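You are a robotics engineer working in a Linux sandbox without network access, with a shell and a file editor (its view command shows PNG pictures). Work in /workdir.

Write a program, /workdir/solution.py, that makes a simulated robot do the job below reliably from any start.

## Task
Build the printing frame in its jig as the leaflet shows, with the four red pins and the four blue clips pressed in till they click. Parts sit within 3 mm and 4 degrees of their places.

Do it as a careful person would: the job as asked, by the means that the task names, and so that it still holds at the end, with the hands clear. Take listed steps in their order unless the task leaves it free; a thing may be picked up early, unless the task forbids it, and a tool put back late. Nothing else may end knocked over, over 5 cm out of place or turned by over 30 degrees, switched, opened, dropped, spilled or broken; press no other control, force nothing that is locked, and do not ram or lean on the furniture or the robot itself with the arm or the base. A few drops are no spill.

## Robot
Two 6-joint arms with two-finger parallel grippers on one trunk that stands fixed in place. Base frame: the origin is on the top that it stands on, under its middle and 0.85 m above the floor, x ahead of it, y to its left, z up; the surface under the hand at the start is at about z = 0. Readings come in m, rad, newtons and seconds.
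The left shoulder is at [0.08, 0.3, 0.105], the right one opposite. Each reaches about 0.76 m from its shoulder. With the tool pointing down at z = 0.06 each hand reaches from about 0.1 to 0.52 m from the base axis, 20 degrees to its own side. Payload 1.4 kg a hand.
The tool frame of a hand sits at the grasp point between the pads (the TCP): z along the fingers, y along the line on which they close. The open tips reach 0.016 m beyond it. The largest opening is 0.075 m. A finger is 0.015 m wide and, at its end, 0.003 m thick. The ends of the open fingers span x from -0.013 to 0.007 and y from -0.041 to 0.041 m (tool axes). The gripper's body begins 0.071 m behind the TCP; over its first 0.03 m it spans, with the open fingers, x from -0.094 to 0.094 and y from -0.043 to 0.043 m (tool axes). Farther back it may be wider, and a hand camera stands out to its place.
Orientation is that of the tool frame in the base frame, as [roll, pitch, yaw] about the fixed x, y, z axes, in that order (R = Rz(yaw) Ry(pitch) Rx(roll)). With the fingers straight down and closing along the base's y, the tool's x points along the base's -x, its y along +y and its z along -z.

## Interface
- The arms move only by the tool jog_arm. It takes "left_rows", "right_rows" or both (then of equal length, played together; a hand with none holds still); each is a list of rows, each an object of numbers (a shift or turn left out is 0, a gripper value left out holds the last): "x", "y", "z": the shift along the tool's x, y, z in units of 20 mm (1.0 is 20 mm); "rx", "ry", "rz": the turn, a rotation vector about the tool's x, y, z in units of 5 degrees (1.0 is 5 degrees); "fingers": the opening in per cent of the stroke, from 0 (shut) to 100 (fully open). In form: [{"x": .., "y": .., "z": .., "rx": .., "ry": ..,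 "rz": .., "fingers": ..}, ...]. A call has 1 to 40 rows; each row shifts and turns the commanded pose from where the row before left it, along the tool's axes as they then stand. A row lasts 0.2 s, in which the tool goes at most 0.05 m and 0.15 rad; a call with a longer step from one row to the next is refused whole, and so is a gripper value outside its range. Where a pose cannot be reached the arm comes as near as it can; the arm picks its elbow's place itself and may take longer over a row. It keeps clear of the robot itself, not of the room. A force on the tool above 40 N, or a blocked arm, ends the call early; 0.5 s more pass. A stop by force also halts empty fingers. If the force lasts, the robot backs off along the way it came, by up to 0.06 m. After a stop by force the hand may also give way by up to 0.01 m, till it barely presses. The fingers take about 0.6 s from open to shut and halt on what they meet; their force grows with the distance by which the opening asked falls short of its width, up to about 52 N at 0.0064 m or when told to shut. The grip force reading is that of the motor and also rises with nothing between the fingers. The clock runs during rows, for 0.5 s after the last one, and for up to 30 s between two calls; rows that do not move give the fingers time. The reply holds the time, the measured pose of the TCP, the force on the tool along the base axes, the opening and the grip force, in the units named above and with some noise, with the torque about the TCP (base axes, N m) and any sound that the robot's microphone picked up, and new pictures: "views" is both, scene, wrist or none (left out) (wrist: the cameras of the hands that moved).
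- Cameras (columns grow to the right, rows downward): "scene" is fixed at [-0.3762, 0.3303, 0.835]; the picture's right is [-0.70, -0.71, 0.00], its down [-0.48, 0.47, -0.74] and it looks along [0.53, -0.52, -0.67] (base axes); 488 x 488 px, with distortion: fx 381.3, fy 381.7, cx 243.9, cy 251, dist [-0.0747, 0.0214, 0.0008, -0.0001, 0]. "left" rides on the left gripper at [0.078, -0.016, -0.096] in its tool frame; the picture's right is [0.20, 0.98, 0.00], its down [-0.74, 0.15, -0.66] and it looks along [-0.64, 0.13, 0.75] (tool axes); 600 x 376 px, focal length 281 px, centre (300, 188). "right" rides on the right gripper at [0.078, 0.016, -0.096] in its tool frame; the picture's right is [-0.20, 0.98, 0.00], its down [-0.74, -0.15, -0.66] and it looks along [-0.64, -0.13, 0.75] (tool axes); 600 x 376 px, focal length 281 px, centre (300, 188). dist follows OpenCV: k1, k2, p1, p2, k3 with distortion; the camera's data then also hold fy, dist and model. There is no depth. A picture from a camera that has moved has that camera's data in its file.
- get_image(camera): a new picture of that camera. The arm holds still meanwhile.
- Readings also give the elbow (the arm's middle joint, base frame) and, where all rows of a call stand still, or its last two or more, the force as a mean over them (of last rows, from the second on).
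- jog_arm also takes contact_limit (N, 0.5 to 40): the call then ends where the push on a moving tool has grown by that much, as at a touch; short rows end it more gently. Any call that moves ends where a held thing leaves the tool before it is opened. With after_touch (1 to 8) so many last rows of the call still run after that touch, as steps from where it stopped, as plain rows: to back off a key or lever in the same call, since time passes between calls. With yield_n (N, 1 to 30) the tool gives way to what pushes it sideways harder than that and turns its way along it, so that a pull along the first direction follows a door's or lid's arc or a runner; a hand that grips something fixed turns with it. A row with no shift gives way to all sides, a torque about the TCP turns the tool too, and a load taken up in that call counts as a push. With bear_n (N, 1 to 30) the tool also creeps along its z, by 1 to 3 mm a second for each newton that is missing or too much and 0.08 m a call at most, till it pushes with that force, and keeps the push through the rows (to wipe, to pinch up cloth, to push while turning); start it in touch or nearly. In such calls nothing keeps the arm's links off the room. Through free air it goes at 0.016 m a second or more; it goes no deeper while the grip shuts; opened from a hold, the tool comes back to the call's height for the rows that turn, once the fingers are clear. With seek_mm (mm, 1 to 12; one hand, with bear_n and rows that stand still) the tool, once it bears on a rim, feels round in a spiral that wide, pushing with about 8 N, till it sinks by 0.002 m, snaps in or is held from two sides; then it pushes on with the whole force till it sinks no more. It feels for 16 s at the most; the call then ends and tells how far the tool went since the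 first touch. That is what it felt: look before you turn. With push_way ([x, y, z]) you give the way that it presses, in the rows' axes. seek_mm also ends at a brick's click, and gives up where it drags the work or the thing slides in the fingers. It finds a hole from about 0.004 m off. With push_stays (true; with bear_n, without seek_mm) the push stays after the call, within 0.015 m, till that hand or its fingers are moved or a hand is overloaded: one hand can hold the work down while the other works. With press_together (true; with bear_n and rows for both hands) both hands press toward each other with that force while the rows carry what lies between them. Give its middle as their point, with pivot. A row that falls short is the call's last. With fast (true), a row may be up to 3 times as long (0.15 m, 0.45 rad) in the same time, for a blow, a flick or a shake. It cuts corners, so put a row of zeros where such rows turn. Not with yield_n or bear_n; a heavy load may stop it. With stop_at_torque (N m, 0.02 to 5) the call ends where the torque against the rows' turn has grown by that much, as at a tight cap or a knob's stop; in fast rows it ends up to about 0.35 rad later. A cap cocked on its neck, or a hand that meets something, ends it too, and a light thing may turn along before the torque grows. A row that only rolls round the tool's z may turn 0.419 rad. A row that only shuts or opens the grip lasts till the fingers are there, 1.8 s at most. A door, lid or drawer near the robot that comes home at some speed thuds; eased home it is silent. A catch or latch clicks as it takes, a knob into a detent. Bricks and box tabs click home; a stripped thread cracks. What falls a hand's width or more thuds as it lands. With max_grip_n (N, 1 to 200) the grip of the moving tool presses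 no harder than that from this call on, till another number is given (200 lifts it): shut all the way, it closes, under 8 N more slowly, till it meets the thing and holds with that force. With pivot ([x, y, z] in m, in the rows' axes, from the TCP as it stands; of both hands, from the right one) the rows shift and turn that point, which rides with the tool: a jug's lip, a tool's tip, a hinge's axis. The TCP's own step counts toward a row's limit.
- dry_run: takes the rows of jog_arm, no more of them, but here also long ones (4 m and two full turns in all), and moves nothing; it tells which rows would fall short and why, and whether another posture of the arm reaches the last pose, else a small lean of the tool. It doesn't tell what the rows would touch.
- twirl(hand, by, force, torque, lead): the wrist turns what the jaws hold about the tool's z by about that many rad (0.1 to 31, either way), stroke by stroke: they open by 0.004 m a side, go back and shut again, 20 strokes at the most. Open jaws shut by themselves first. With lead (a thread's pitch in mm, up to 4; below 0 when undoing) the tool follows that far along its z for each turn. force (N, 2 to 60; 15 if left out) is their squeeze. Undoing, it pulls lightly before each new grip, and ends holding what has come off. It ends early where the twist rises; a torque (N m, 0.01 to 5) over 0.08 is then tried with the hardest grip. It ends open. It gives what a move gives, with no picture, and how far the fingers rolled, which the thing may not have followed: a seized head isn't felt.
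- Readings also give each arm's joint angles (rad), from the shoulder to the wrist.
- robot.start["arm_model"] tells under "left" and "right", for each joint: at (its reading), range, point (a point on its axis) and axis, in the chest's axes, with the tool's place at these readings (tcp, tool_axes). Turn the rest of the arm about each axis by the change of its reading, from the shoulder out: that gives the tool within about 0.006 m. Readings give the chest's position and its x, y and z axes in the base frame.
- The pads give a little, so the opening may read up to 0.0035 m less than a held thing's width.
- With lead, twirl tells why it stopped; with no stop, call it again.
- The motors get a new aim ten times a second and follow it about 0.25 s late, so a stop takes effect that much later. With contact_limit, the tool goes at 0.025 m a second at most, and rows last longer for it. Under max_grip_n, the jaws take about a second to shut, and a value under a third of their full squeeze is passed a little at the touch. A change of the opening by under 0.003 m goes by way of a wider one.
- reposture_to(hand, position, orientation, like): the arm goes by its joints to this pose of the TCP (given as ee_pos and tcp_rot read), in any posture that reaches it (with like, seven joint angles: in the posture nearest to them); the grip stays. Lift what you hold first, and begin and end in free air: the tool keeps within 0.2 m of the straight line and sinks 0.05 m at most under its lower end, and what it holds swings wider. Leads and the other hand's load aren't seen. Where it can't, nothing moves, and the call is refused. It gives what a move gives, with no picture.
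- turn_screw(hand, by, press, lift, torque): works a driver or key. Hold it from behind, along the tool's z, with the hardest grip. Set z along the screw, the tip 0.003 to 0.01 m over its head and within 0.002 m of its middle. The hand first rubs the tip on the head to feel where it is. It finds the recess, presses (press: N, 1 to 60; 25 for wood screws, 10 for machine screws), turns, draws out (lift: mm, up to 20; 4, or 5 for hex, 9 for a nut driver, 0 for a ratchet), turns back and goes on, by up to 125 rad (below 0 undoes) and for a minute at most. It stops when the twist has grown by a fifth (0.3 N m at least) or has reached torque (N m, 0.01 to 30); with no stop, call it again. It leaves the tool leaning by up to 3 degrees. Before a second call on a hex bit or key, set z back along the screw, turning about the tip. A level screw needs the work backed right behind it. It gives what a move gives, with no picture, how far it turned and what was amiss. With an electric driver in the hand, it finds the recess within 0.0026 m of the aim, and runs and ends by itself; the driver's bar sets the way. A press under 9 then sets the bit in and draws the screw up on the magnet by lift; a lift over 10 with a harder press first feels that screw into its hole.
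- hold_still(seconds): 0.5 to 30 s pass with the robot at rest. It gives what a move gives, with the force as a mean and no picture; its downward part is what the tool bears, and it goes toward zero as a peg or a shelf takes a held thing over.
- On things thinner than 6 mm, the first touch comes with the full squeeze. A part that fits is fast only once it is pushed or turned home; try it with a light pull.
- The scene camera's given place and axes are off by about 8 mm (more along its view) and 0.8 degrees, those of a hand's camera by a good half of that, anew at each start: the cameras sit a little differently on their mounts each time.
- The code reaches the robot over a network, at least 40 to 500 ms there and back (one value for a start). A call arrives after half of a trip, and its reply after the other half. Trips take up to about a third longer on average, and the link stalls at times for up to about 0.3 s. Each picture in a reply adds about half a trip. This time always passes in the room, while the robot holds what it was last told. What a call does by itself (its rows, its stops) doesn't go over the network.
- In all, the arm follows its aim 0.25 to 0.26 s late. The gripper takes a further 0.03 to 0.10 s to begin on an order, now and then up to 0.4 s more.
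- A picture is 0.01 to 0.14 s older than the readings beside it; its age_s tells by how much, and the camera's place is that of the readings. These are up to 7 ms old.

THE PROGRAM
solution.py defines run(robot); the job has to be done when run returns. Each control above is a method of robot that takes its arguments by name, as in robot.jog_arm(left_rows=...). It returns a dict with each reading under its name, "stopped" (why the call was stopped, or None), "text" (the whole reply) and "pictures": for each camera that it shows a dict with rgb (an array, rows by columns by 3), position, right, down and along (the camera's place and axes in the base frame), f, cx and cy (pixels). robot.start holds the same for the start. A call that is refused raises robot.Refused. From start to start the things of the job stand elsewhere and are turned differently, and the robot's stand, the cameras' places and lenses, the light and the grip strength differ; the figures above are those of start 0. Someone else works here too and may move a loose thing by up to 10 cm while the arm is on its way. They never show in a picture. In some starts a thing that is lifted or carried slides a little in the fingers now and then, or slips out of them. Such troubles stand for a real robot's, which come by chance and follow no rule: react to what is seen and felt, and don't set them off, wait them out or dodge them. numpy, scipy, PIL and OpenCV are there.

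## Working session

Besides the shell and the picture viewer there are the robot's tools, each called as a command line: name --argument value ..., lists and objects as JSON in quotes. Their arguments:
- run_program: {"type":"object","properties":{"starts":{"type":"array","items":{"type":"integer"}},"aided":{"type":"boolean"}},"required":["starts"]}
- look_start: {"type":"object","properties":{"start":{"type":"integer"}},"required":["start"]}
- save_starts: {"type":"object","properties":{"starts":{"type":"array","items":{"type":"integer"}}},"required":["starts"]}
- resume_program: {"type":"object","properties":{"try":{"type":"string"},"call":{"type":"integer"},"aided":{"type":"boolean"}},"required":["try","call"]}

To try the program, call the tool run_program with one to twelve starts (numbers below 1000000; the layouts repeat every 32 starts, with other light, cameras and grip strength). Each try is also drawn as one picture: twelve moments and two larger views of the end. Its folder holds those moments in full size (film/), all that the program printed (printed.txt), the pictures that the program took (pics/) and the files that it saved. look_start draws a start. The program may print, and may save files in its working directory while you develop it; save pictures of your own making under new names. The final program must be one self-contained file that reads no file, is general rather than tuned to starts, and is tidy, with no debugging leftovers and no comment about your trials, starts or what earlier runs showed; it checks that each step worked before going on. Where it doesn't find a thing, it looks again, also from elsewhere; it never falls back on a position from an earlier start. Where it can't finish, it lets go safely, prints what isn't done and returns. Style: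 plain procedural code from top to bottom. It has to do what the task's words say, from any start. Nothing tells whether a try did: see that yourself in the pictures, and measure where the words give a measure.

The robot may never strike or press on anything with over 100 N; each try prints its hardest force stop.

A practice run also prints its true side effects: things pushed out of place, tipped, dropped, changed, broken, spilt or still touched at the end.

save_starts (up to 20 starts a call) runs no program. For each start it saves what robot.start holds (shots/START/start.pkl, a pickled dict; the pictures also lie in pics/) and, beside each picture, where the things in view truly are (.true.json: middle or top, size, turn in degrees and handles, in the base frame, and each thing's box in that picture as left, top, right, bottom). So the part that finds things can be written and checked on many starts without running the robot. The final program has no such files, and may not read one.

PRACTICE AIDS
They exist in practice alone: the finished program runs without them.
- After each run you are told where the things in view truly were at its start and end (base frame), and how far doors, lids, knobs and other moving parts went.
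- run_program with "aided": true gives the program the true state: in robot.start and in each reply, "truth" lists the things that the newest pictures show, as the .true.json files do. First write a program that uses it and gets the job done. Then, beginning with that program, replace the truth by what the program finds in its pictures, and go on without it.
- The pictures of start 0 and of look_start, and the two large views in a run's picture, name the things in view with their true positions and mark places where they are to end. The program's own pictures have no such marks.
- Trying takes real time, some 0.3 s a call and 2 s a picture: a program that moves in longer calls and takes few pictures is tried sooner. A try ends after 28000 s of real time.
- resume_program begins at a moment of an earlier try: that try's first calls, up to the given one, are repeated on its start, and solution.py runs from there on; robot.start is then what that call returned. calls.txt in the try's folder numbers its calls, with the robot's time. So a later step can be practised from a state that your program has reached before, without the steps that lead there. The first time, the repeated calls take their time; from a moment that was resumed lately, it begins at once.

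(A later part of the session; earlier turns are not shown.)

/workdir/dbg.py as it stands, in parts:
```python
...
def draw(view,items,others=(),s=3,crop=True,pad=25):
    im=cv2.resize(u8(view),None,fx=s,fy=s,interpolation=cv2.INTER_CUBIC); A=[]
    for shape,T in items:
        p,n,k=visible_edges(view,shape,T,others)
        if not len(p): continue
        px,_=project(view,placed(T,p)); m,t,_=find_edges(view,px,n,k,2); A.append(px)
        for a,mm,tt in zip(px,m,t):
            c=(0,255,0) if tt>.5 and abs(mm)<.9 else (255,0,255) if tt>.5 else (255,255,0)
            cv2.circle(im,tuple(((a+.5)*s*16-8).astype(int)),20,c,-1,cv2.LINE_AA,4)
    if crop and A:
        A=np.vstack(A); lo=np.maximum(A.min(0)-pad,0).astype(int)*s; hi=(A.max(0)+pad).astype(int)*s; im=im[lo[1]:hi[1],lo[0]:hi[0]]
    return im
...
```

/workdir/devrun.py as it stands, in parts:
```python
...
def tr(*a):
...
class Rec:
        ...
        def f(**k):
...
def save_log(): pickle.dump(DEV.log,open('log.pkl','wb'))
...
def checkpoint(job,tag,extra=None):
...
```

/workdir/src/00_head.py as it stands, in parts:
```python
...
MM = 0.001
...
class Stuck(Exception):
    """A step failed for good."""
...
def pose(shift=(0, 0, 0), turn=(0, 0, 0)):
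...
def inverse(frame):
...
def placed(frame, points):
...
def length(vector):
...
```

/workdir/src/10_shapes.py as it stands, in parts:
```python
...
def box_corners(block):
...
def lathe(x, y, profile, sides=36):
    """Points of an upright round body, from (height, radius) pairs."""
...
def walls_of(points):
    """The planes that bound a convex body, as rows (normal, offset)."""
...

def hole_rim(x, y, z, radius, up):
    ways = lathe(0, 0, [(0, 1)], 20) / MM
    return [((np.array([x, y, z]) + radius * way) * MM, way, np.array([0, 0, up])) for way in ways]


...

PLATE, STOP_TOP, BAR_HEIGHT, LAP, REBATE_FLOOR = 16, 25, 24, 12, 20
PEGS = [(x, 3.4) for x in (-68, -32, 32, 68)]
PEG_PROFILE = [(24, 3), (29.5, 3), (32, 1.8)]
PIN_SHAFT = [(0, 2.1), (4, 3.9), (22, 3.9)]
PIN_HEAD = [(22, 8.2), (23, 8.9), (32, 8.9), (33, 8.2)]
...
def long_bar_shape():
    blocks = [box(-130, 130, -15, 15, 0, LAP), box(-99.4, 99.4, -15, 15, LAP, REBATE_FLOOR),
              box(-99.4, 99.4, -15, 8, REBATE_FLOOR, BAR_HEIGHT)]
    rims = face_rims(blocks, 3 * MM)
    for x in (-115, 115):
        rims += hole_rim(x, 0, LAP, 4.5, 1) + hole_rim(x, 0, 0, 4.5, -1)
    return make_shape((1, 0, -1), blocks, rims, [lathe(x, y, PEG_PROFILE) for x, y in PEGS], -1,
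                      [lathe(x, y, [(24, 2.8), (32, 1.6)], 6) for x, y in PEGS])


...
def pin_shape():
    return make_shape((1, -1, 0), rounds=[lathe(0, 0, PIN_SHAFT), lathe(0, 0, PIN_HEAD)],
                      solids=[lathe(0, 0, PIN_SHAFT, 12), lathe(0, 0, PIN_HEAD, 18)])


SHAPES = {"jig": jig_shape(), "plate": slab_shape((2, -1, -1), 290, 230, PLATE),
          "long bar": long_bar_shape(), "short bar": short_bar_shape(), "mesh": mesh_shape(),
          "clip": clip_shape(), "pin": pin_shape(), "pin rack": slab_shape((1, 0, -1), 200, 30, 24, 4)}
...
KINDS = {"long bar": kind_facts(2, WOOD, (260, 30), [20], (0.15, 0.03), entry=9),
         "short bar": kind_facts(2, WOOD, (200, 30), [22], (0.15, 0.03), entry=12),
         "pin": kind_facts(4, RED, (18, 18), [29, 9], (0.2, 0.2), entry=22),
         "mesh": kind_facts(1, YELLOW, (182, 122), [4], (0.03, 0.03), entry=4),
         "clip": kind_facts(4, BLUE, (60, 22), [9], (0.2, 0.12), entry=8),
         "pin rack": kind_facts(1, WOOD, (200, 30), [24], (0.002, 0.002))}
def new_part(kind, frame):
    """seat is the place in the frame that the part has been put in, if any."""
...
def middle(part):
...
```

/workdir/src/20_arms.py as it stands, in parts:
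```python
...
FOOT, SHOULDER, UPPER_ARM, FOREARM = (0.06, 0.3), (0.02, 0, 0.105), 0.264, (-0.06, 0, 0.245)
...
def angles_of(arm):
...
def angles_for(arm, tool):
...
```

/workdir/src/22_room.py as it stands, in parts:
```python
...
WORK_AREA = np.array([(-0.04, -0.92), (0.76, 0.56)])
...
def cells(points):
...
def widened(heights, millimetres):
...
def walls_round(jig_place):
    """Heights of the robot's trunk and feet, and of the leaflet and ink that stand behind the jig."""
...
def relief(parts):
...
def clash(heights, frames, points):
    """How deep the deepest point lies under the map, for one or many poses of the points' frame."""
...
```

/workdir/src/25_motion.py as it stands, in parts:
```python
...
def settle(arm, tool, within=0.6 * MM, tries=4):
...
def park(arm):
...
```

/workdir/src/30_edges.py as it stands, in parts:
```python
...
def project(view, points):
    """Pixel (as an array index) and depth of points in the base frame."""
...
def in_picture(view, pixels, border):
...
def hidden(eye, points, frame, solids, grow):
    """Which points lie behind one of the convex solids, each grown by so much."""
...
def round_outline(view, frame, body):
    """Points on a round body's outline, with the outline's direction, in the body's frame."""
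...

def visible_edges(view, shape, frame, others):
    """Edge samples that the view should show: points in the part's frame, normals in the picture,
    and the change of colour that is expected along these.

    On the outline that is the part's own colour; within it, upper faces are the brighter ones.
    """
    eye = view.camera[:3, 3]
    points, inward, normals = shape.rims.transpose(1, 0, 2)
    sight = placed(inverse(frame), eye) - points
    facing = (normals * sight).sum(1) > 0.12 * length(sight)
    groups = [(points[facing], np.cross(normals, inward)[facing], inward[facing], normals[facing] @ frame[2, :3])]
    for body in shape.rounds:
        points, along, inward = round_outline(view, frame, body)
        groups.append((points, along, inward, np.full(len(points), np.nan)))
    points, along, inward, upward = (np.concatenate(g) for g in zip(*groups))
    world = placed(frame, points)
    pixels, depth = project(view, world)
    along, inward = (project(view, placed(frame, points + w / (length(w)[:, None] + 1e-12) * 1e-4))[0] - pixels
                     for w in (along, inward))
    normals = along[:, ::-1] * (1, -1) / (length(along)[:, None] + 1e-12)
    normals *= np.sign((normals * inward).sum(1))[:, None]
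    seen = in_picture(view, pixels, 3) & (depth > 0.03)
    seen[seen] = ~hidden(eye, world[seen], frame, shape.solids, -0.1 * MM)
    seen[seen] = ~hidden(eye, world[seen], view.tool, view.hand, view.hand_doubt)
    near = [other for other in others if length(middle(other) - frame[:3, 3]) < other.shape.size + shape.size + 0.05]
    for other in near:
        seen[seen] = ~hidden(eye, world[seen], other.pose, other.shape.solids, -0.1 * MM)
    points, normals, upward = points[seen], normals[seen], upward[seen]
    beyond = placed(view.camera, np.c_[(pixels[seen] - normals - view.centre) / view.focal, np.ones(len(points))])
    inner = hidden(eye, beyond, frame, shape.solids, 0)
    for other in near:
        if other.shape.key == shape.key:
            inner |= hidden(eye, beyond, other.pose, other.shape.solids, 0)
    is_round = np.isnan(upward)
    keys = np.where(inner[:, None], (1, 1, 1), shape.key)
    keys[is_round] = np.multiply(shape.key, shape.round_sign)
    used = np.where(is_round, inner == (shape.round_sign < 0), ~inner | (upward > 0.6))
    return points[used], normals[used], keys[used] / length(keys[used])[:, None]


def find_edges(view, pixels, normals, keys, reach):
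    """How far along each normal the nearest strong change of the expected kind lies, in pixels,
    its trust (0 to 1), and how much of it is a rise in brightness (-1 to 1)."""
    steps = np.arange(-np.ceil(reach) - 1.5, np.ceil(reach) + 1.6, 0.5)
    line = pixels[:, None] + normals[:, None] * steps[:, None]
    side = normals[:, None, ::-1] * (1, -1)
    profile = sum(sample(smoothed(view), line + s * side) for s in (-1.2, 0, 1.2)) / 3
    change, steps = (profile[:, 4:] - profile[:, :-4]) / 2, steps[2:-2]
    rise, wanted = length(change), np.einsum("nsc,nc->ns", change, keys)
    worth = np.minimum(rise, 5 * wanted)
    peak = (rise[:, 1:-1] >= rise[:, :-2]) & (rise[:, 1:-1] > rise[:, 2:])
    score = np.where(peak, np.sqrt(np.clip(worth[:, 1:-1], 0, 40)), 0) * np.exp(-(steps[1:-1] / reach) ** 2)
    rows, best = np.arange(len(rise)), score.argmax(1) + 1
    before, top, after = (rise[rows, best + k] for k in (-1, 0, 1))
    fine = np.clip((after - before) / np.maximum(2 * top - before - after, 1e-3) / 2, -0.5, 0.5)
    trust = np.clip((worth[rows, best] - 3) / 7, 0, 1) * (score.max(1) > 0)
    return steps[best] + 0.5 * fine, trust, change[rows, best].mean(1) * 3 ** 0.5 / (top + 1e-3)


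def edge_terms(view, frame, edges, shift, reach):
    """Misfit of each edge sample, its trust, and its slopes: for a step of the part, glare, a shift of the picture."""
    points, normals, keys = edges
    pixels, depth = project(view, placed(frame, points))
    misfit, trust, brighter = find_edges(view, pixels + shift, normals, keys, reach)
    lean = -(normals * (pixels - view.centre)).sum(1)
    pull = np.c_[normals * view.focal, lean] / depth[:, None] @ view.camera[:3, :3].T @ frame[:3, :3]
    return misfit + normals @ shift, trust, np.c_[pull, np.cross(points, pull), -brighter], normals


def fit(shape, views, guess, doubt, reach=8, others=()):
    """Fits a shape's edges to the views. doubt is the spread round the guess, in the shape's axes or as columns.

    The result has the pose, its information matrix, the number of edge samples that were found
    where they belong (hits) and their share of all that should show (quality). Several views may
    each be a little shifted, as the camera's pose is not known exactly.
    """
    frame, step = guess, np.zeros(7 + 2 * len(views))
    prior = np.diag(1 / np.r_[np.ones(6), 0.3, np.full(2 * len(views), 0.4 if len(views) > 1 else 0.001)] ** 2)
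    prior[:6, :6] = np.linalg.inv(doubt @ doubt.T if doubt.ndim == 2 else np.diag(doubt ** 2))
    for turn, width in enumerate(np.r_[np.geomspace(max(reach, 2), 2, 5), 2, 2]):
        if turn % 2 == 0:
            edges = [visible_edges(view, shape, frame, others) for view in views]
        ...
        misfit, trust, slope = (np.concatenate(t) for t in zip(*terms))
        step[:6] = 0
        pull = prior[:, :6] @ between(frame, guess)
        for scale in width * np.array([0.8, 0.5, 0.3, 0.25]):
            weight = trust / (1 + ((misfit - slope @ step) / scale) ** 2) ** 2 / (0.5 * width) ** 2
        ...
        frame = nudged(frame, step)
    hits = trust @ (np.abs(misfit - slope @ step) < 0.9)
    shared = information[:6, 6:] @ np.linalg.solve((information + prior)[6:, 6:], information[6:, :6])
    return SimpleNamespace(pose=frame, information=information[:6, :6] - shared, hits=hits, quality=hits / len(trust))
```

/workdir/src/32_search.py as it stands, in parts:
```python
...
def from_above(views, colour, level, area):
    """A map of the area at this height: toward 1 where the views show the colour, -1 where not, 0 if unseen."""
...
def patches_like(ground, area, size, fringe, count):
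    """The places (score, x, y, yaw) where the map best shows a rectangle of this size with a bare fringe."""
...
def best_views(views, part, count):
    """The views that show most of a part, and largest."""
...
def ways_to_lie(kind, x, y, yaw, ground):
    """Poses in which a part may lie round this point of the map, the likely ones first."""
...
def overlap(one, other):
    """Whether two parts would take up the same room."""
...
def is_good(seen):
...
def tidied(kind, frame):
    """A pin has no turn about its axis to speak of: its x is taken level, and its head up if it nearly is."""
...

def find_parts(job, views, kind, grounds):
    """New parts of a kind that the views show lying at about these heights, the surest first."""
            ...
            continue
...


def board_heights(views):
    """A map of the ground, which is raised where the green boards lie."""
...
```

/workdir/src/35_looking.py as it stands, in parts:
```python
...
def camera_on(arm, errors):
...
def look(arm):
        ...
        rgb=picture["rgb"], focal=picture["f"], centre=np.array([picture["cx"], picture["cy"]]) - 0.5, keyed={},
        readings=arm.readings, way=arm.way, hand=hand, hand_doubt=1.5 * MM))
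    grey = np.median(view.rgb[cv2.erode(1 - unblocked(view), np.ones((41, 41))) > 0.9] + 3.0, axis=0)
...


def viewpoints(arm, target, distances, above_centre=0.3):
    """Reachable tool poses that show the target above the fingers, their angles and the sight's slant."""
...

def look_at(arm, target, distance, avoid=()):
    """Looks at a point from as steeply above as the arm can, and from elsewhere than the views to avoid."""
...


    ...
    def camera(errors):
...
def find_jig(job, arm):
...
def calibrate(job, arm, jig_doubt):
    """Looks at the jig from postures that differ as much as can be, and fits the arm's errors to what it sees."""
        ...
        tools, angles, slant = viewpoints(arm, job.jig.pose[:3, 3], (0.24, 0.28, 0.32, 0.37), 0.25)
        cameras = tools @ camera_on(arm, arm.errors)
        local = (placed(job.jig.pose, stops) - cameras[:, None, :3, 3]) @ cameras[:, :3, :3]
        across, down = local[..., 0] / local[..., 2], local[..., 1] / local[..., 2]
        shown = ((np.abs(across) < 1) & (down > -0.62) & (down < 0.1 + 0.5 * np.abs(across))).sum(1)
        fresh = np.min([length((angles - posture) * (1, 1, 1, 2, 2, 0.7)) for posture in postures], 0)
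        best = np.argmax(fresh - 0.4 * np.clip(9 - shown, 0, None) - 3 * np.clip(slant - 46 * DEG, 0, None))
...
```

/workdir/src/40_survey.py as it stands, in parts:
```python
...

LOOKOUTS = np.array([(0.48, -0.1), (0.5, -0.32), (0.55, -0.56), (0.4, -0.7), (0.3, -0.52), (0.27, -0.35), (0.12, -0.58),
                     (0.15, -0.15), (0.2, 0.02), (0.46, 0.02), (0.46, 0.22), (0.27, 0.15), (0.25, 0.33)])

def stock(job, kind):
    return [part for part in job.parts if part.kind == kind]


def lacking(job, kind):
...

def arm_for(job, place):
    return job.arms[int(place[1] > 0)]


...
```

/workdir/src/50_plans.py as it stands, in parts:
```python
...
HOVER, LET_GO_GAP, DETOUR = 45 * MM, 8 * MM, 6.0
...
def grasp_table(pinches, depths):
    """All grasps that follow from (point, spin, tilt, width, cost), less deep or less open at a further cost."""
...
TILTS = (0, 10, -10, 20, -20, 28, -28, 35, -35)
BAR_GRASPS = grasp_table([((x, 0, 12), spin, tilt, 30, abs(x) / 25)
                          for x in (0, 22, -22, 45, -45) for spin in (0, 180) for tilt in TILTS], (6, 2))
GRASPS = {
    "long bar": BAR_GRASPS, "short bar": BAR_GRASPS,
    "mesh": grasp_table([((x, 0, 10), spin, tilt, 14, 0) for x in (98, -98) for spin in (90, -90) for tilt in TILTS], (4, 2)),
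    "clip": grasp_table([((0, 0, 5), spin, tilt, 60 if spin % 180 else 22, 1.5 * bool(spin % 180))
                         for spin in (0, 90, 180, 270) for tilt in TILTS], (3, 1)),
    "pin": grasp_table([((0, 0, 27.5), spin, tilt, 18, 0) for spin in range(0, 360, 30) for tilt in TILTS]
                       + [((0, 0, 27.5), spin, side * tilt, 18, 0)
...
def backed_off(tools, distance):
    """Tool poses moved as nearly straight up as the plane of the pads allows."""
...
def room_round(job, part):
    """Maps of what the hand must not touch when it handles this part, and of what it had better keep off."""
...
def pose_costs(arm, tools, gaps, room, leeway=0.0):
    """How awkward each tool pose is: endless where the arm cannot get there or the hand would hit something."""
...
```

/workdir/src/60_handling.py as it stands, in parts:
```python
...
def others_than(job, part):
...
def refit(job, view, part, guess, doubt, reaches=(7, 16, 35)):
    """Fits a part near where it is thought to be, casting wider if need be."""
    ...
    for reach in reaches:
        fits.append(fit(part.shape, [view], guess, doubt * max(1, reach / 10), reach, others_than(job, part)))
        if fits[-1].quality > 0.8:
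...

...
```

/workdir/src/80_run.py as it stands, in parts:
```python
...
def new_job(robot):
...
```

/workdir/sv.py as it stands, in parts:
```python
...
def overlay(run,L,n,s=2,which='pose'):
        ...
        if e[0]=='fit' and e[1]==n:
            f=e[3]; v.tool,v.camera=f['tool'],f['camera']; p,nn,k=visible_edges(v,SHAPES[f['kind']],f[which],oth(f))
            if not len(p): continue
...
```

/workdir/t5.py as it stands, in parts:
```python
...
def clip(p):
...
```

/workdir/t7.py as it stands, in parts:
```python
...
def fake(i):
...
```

View /workdir/v/a.png

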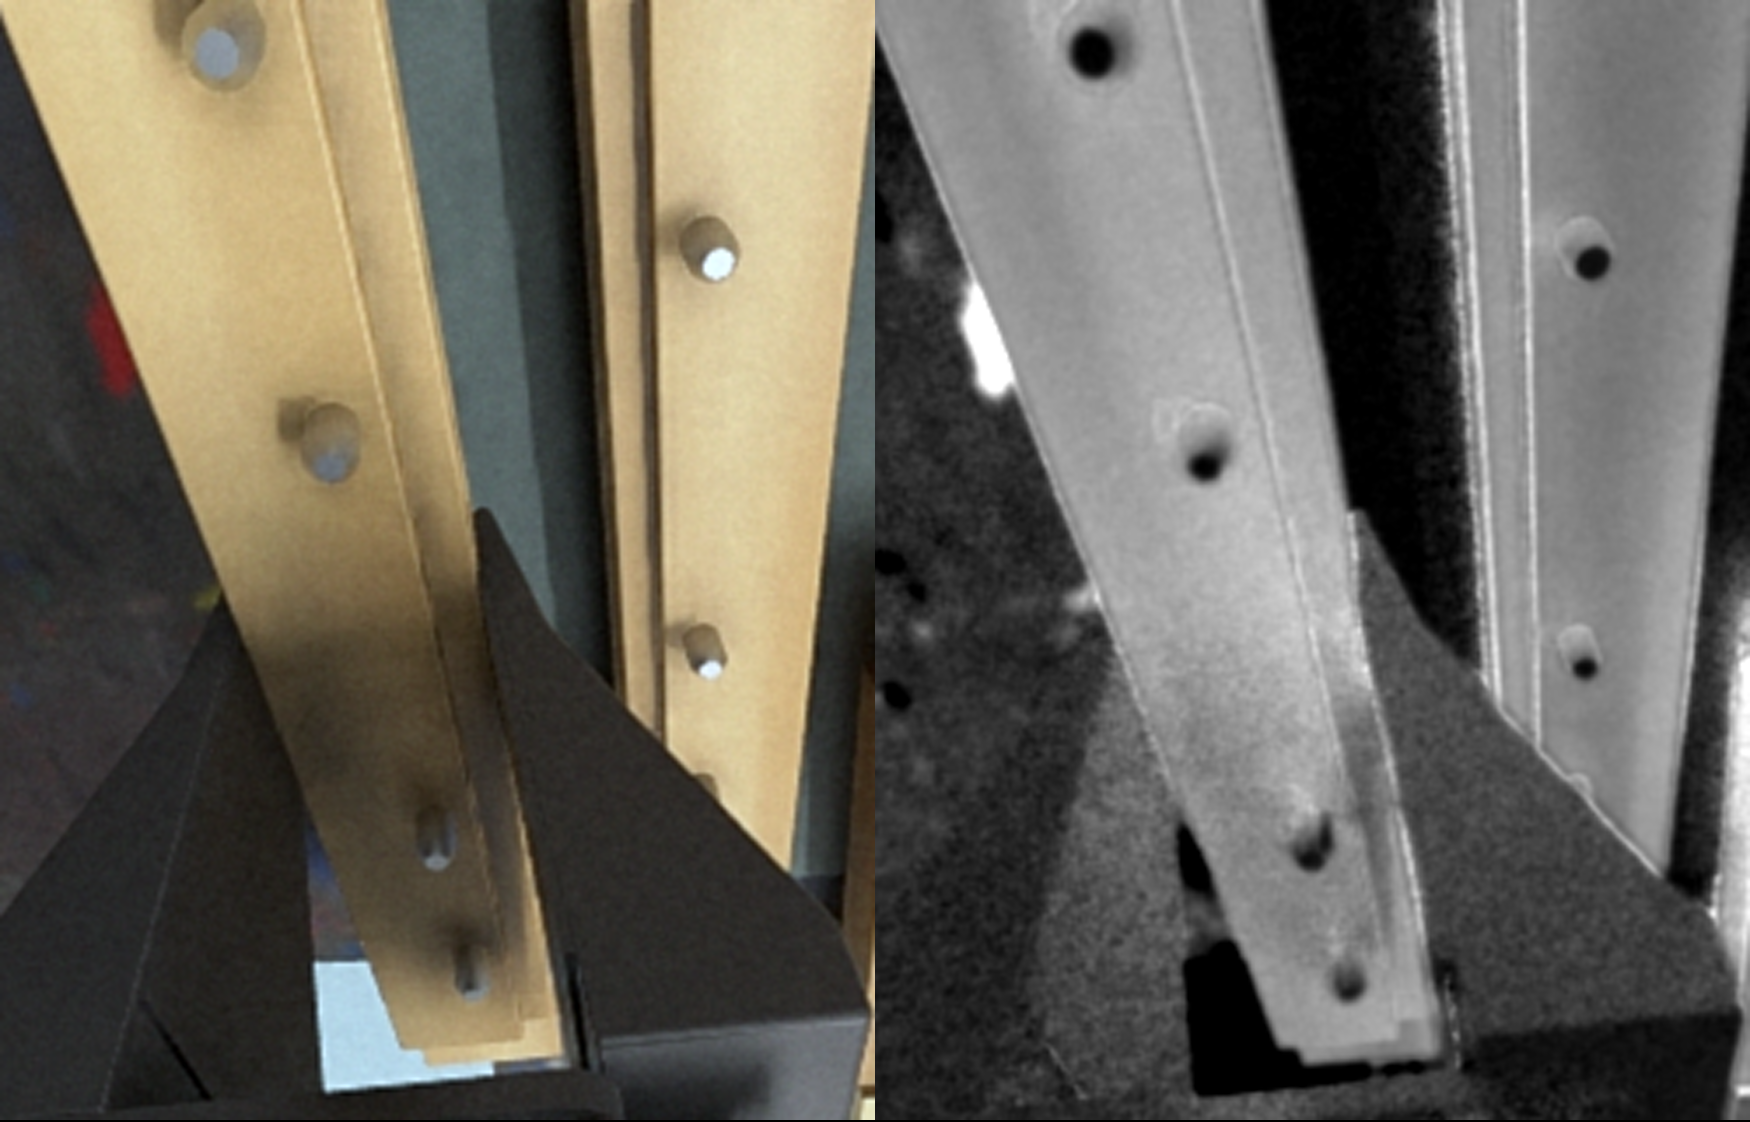

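```bash
cd /workdir && export OMP_NUM_THREADS=1 && python3 - <<'E'
p='src/10_shapes.py'; s=open(p).read()
i=s.index('def hole_rim'); j=s.index('PLATE, STOP_TOP')
s=s[:i]+'''def hole_rim(x, y, z, radius, up, count=20):
    ways = lathe(0, 0, [(0, 1)], count) / MM
    return [((np.array([x, y, z]) + radius * way) * MM, way, np.array([0, 0, up])) for way in ways]


def make_shape(key, blocks=(), rims=(), dots=(), rounds=(), bodies=()):
    """key weighs red, green and blue so that the part's faces outshine what is round them.
    dots are the rims of small spots of another colour, rounds are bodies that are known by their outline."""
    bodies = [box_corners(b) for b in blocks] + list(bodies)
    corners, rims = np.vstack(bodies), np.array([*rims, *dots]).reshape(-1, 3, 3)
    return SimpleNamespace(key=key, rims=rims, is_dot=np.arange(len(rims))[::-1] < len(dots), rounds=rounds,
                           bodies=bodies, solids=[walls_of(body) for body in bodies], corners=corners,
                           skin=np.vstack([corners, rims[::5, 0]]), middle=(corners.min(0) + corners.max(0)) / 2,
                           size=length(np.ptp(corners, axis=0)) / 2)


'''+s[j:]
s=s.replace("PEG_PROFILE = [(24, 3), (29.5, 3), (32, 1.8)]\n","")
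s=s.replace('''    return make_shape((1, 0, -1), blocks, rims, [lathe(x, y, PEG_PROFILE) for x, y in PEGS], -1,
                      [lathe(x, y, [(24, 2.8), (32, 1.6)], 6) for x, y in PEGS])''','''    return make_shape((1, 0, -1), blocks, rims, [rim for x, y in PEGS for rim in hole_rim(x, y, PEG_TOP, 2, 1, 12)],
                      bodies=[lathe(x, y, [(BAR_HEIGHT, 2.8), (PEG_TOP, 1.6)], 6) for x, y in PEGS])''')
s=s.replace("PLATE, STOP_TOP, BAR_HEIGHT, LAP, REBATE_FLOOR = 16, 25, 24, 12, 20","PLATE, STOP_TOP, BAR_HEIGHT, LAP, REBATE_FLOOR, PEG_TOP = 16, 25, 24, 12, 20, 32")
s=s.replace("solids=[lathe(0, 0, PIN_SHAFT, 12)","bodies=[lathe(0, 0, PIN_SHAFT, 12)")
s=s.replace("-15, 8, REBATE_FLOOR","-15, 9, REBATE_FLOOR")
open(p,'w').write(s)

p='src/30_edges.py'; s=open(p).read()
i=s.index('def visible_edges'); j=s.index('def find_edges')
s=s[:i]+'''def visible_edges(view, shape, frame, others):
    """Edge samples that the view should show: points in the part's frame, normals in the picture,
    the change of colour that is expected along these, and whether they run across the part.

    On the outline that change is toward the part's own colour; within it, upper faces are the brighter ones.
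    """
    eye = view.camera[:3, 3]
    points, inward, normals = shape.rims.transpose(1, 0, 2)
    sight, along = placed(inverse(frame), eye) - points, np.cross(normals, inward)
    facing = ((normals * sight).sum(1) > 0.12 * length(sight)) & ~(shape.is_dot & (length(sight) > 0.2))
    groups = [[values[facing] for values in (points, along, inward, normals @ frame[2, :3] > 0.6,
                                             shape.is_dot, shape.is_dot | (np.abs(along[:, 0]) < 0.999))]]
    for number, body in enumerate(shape.rounds):
        points, along, inward = round_outline(view, frame, body)
        groups.append([points, along, inward, *(np.full(len(points), flag) for flag in (False, False, number > 0))])
    points, along, inward, upward, is_dot, across = (np.concatenate(values) for values in zip(*groups))
    world = placed(frame, points)
    pixels, depth = project(view, world)
    along, inward = (project(view, placed(frame, points + w / (length(w)[:, None] + 1e-12) * 1e-4))[0] - pixels
                     for w in (along, inward))
    normals = along[:, ::-1] * (1, -1) / (length(along)[:, None] + 1e-12)
    normals *= np.sign((normals * inward).sum(1))[:, None]
    seen = in_picture(view, pixels, 3) & (depth > 0.03)
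    seen[seen] = ~hidden(eye, world[seen], frame, shape.solids, -0.1 * MM)
    seen[seen] = ~hidden(eye, world[seen], view.tool, view.hand, 1.2 * MM)
    near = [other for other in others if length(middle(other) - frame[:3, 3]) < other.shape.size + shape.size + 0.05]
    for other in near:
        seen[seen] = ~hidden(eye, world[seen], other.pose, other.shape.solids, -0.1 * MM)
    beyond = placed(view.camera, np.c_[(pixels - normals - view.centre) / view.focal, np.ones(len(points))])[seen]
    inner = np.zeros(len(points), bool)
    for other_pose, solids in [(frame, shape.solids)] + [(o.pose, o.shape.solids) for o in near if o.shape.key == shape.key]:
        inner[seen] |= hidden(eye, beyond, other_pose, solids, 0)
    used = seen & (~inner | upward)
    keys = np.where((inner & ~is_dot)[used, None], (1, 1, 1), shape.key)
    return points[used], normals[used], keys / length(keys)[:, None], across[used]


'''+s[j:]
s=s.replace('''    worth = np.minimum(rise, 5 * wanted)
''','''    shade = np.sqrt(np.clip(160 / (profile[:, 2:-2].max(2) + 1), 1, 3))
    worth = np.minimum(rise, 5 * wanted) * shade
''')
s=s.replace("    points, normals, keys = edges\n","    points, normals, keys, _ = edges\n")
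s=s.replace('''    hits = trust @ (np.abs(misfit - slope @ step) < 0.9)
''','''    hit, across = trust * (np.abs(misfit - slope @ step) < 0.9), np.concatenate([e[3] for e in edges])
    quality = np.sqrt(np.prod([(hit[group].sum() + 3 * hit.mean()) / (group.sum() + 3) for group in (across, ~across)]))
''')
s=s.replace("hits=hits, quality=hits / len(trust))","hits=hit.sum(), quality=quality)")
s=s.replace('''where they belong (hits) and their share of all that should show (quality). Several views may''','''where they belong (hits) and their share of those that should show, along and across (quality). Several views may''')
open(p,'w').write(s)

p='src/32_search.py'; s=open(p).read()
s=s.replace("view.hand, view.hand_doubt)","view.hand, 1.5 * MM)")
i=s.index('def find_parts'); j=s.index('def board_heights')
s=s[:i]+'''def best_fit(kind, views, guesses, doubt, reach, others, enough=0.85):
    """The best fit from several guesses. A bar is also tried shifted along itself."""
    fits = []
    for guess in guesses:
        fits.append(fit(SHAPES[kind], views, guess, doubt, reach, others))
        if fits[-1].quality > enough:
            return fits[-1]
    if "bar" in kind:
        likely = [seen.pose for seen in sorted(fits, key=lambda seen: -seen.hits)[:2] if seen.hits > 40]
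        for shift, frame in itertools.product((9, -9, 20, -20, 33, -33), likely):
            fits.append(fit(SHAPES[kind], views, frame @ pose((shift * MM, 0, 0)), doubt, reach, others))
            if fits[-1].quality > enough:
                break
    return max(fits, key=lambda seen: seen.quality)


def find_parts(job, views, kind, grounds):
    """New parts of a kind that the views show lying at about these heights, the surest first."""
    facts, others, spots, found = KINDS[kind], [job.jig, *job.parts], [], []
    support = widened(np.maximum(job.ground, relief(others)), 4)
    for ground, level in itertools.product(grounds, facts.levels):
        colours = from_above(views, facts.colour, ground + level, WORK_AREA)
        spots += [(*spot, ground) for spot in patches_like(colours, WORK_AREA, facts.patch, 6 * MM, 2 * facts.count + 4)]
    for score, x, y, yaw, ground in sorted(spots, reverse=True):
        alike = [part for part in others + [part for quality, part in found if quality > 0.8] if part.kind == kind]
        if score < 0.2 or job.arms[0].walls[cells(np.array([x, y]))] > 0.04 or any(
                length(middle(part)[:2] - (x, y)) < 15 * MM for part in alike):
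            continue
        guesses = ways_to_lie(kind, x, y, yaw, ground)
        if clash(support, guesses[0], SHAPES[kind].skin) > -10 * MM:
            seen = best_fit(kind, best_views(views, new_part(kind, guesses[0]), 4), guesses, facts.doubt, 9, others)
            if is_good(seen) and clash(support, seen.pose, SHAPES[kind].skin) > -8 * MM:
                found.append((seen.quality, new_part(kind, tidied(kind, seen.pose))))
    kept = []
    for _, part in sorted(found, key=lambda f: -f[0]):
        if not any(overlap(part, other) for other in kept + others):
            kept.append(part)
    return kept


'''+s[j:]
open(p,'w').write(s)

p='src/35_looking.py'; s=open(p).read()
s=s.replace(", hand=hand, hand_doubt=1.5 * MM))",", hand=hand))")
s=s.replace('''def look_at(arm''','''def sight_worth(cameras, points):
    """How well each camera pose shows each point past the shut fingers: 1 from straight above and near."""
    rays = points - cameras[..., None, :3, 3]
    across, down, depth = np.moveaxis(rays @ cameras[..., :3, :3], -1, 0)
    across, down = np.abs(across) / np.maximum(depth, 0.01), down / np.maximum(depth, 0.01)
    shown = (across < 1) & (np.abs(down) < 0.6) & (across > 0.62 * down + 0.17)
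    return shown * (rays[..., 2] / length(rays)) ** 2 * np.minimum(1, 0.3 / length(rays)) ** 2


def look_at(arm''')
s=s.replace('''        cameras = tools @ camera_on(arm, arm.errors)
        local = (placed(job.jig.pose, stops) - cameras[:, None, :3, 3]) @ cameras[:, :3, :3]
        across, down = local[..., 0] / local[..., 2], local[..., 1] / local[..., 2]
        shown = ((np.abs(across) < 1) & (down > -0.62) & (down < 0.1 + 0.5 * np.abs(across))).sum(1)
''','''        shown = (sight_worth(tools @ camera_on(arm, arm.errors), placed(job.jig.pose, stops)) > 0).sum(1)
''')
open(p,'w').write(s)

p='src/40_survey.py'; s=open(p).read()
i=s.index('LOOKOUTS'); j=s.index('def stock')
s=s[:i]+'''SPOTS = np.array([(x, y, 0.02) for x in np.arange(0.04, 0.7, 0.03) for y in np.arange(-0.82, 0.4, 0.03)
                  if 0.1 < np.hypot(x - FOOT[0], abs(y) - FOOT[1]) < 0.66])
NEARNESS = np.exp(-(length(SPOTS[:, None] - SPOTS) / 0.06) ** 2) / 12


'''+s[j:]
i=s.index('def arm_for')
s=s[:i]+'''def look_over(job, wants, arm=None):
    """Takes the picture that shows most of the spots that are still wanted, and lowers their wants."""
    focus = (NEARNESS @ wants).argmax()
    arm = arm or job.arms[int(SPOTS[focus, 1] > 0)]
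    foot = np.array([FOOT[0], FOOT[1] * arm.side, 0])
    target = foot + (SPOTS[focus] - foot) * max(1, 0.22 / length(SPOTS[focus] - foot))
    tools, angles, _ = viewpoints(arm, target, (0.22, 0.28, 0.34, 0.42))
    worth = sight_worth(tools @ camera_on(arm, arm.errors), SPOTS)
    best = np.argmax(worth @ wants * (1 - 0.04 * length(angles - angles_of(arm))))
    wants *= 1 - np.maximum(0.8 * worth[best], 3 * NEARNESS[focus])
    make_way(job, arm)
    travel(arm, tools[best], opening=0, picture=True)
    return look(arm)


def open_spots(job):
    return 1.0 * (job.arms[0].walls[cells(SPOTS)] < 0)


def survey(job):
    """Calibrates each arm, has it look over its side of the table, and notes the parts and the boards."""
    right, left = job.arms
    park(left)
    find_jig(job, right)
    right.walls = left.walls = walls_round(job.jig.pose[:2, 3])
    views = []
    for arm in job.arms:
        make_way(job, arm)
        views += calibrate(job, arm, np.array([0.05, 0.05, 0.2]) * (arm is right))
        wants = open_spots(job) * ((SPOTS[:, 1] > 0) == (arm is left))
        wants *= np.prod([1 - 0.6 * sight_worth(view.camera, SPOTS) for view in views], 0)
        while (NEARNESS @ wants).max() > 0.2:
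            views.append(look_over(job, wants, arm))
    job.ground = board_heights(views)
    for kind in KINDS:
        job.parts += find_parts(job, views, kind, [4 * MM])[:lacking(job, kind)]


def search(job, kind):
    """Looks for the missing parts of a kind: first where one was last known, then all over the table."""
    wants = open_spots(job) * (1 + 8 * np.exp(-(length(SPOTS[:, :2] - job.last_loss) / 0.14) ** 2))
    views = []
    while lacking(job, kind) > 0 and (NEARNESS @ wants).max() > 0.08:
        views.append(look_over(job, wants))
        near = sorted(views, key=lambda view: length(view.camera[:2, 3] - views[-1].camera[:2, 3]))[:4]
        job.parts += find_parts(job, near, kind, np.array([4, 18, 38]) * MM)[:lacking(job, kind)]
    if all(part.seat for part in stock(job, kind)):
        raise Stuck(f"no loose {kind} was found")
'''
open(p,'w').write(s)

p='src/50_plans.py'; s=open(p).read()
i=s.index('BAR_GRASPS = '); j=s.index('    "mesh": grasp_table')
s=s[:i]+'''GRASPS = {
    "long bar": grasp_table([((x, 0, 12), spin, tilt, 30, abs(x) / 25)
                             for x in (0, 22, -22, 45, -45) for spin in (0, 180) for tilt in TILTS], (6, 2)),
    "short bar": grasp_table([((x * side, 0, 12), spin, tilt, 30, abs(x - 44) / 15) for x in (44, 20, 0, -25)
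                              for spin, side in ((0, -1), (180, 1)) for tilt in TILTS], (6, 2)),
'''+s[j:]
open(p,'w').write(s)
p='src/60_handling.py'; s=open(p).read()
s=s.replace("fits.append(fit(part.shape, [view], guess, doubt * max(1, reach / 10), reach, others_than(job, part)))","fits.append(best_fit(part.kind, [view], [guess], doubt * max(1, reach / 10), reach, others_than(job, part), 0.7))")
open(p,'w').write(s)
s=open('sv.py').read().replace("p,nn,k=visible","p,nn,k,_=visible"); open('sv.py','w').write(s)
s=open('dbg.py').read().replace("p,n,k=visible","p,n,k,_=visible"); open('dbg.py','w').write(s)
E
cat > t10.py <<'E'
from t7 import *
import time
job=fake(0)
def travel(arm,tool,**k):
    arm.readings=angles_for(arm,tool); arm.T=tool; arm.gap=0
look=lambda arm: arm.T@camera_on(arm,arm.errors)
make_way=lambda *a:0
import dbg; dbg.travel=travel; dbg.look=look; dbg.make_way=make_way
cams=[]
for arm in job.arms:
    wants=open_spots(job)*((SPOTS[:,1]>0)==(arm is job.arms[1])); wants*=1-.9*np.exp(-(length(SPOTS[:,:2]-(.31,-.15))/.2)**4); n=0; t=time.time()
    while (NEARNESS@wants).max()>.2: cams.append(look_over(job,wants,arm)); n+=1
    print(arm.name,n,time.time()-t)
W=sight_worth(np.array(cams),SPOTS).sum(0)
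for x in np.unique(SPOTS[:,0])[::-2]: print(''.join('%d'%min(9,int(W[i]*3)) if len(i:=np.flatnonzero((SPOTS[:,0]==x)&(SPOTS[:,1]==y))) else ' ' for y in np.unique(SPOTS[:,1])[::-1]))
E
python3 t10.py 2>&1 | grep -v -i 'deprec\|for x in'
cat > x3.py <<'E'
def run(robot):
    robot=Rec(robot)
    try:
        job=new_job(robot); survey(job); checkpoint(job,'survey')
        for part in sorted(job.parts,key=lambda p:-middle(p)[1]):
            if part.kind=='pin rack': continue
            G=GRASPS[part.kind]; room=room_round(job,part)
            cs=np.array([pose_costs(a,part.pose@G.poses,G.openings,room)+G.costs for a in job.arms])
            if not np.isfinite(cs.min()): tr('NO GRASP',part.kind); continue
            w,g=np.unravel_index(cs.argmin(),cs.shape); arm=job.arms[w]; make_way(job,arm)
            hover=backed_off(part.pose@G.poses[g],HOVER)
            travel(arm,hover,opening=G.openings[g]); settle(arm,hover,.5*MM,3)
            refit(job,look(arm),part,part.pose,np.r_[3*MM,3*MM,2*MM,.6*KINDS[part.kind].doubt[3:]])
    except Stuck as e: print('STUCK',e)
    finally: save_log()
E
python3 build.py devrun.py x3.py
```

```text
right 14 1.7007100582122803
left 7 0.8595185279846191
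000111111111   11111111334322243         
00223334444332444222244444336665444      
03566767777656565564424566444466556664   
5559999788878666433442356645224766657765 
66796799999976444533444445864644444945574
77988536764666433555323444423899799798746
77555666799876441443422433656889478889654
58867799898886554222332567867755259857445
44577999999888640166655887685568246635475
3     777576685355565     567566897955465
      57655442225555      235567766667643
```

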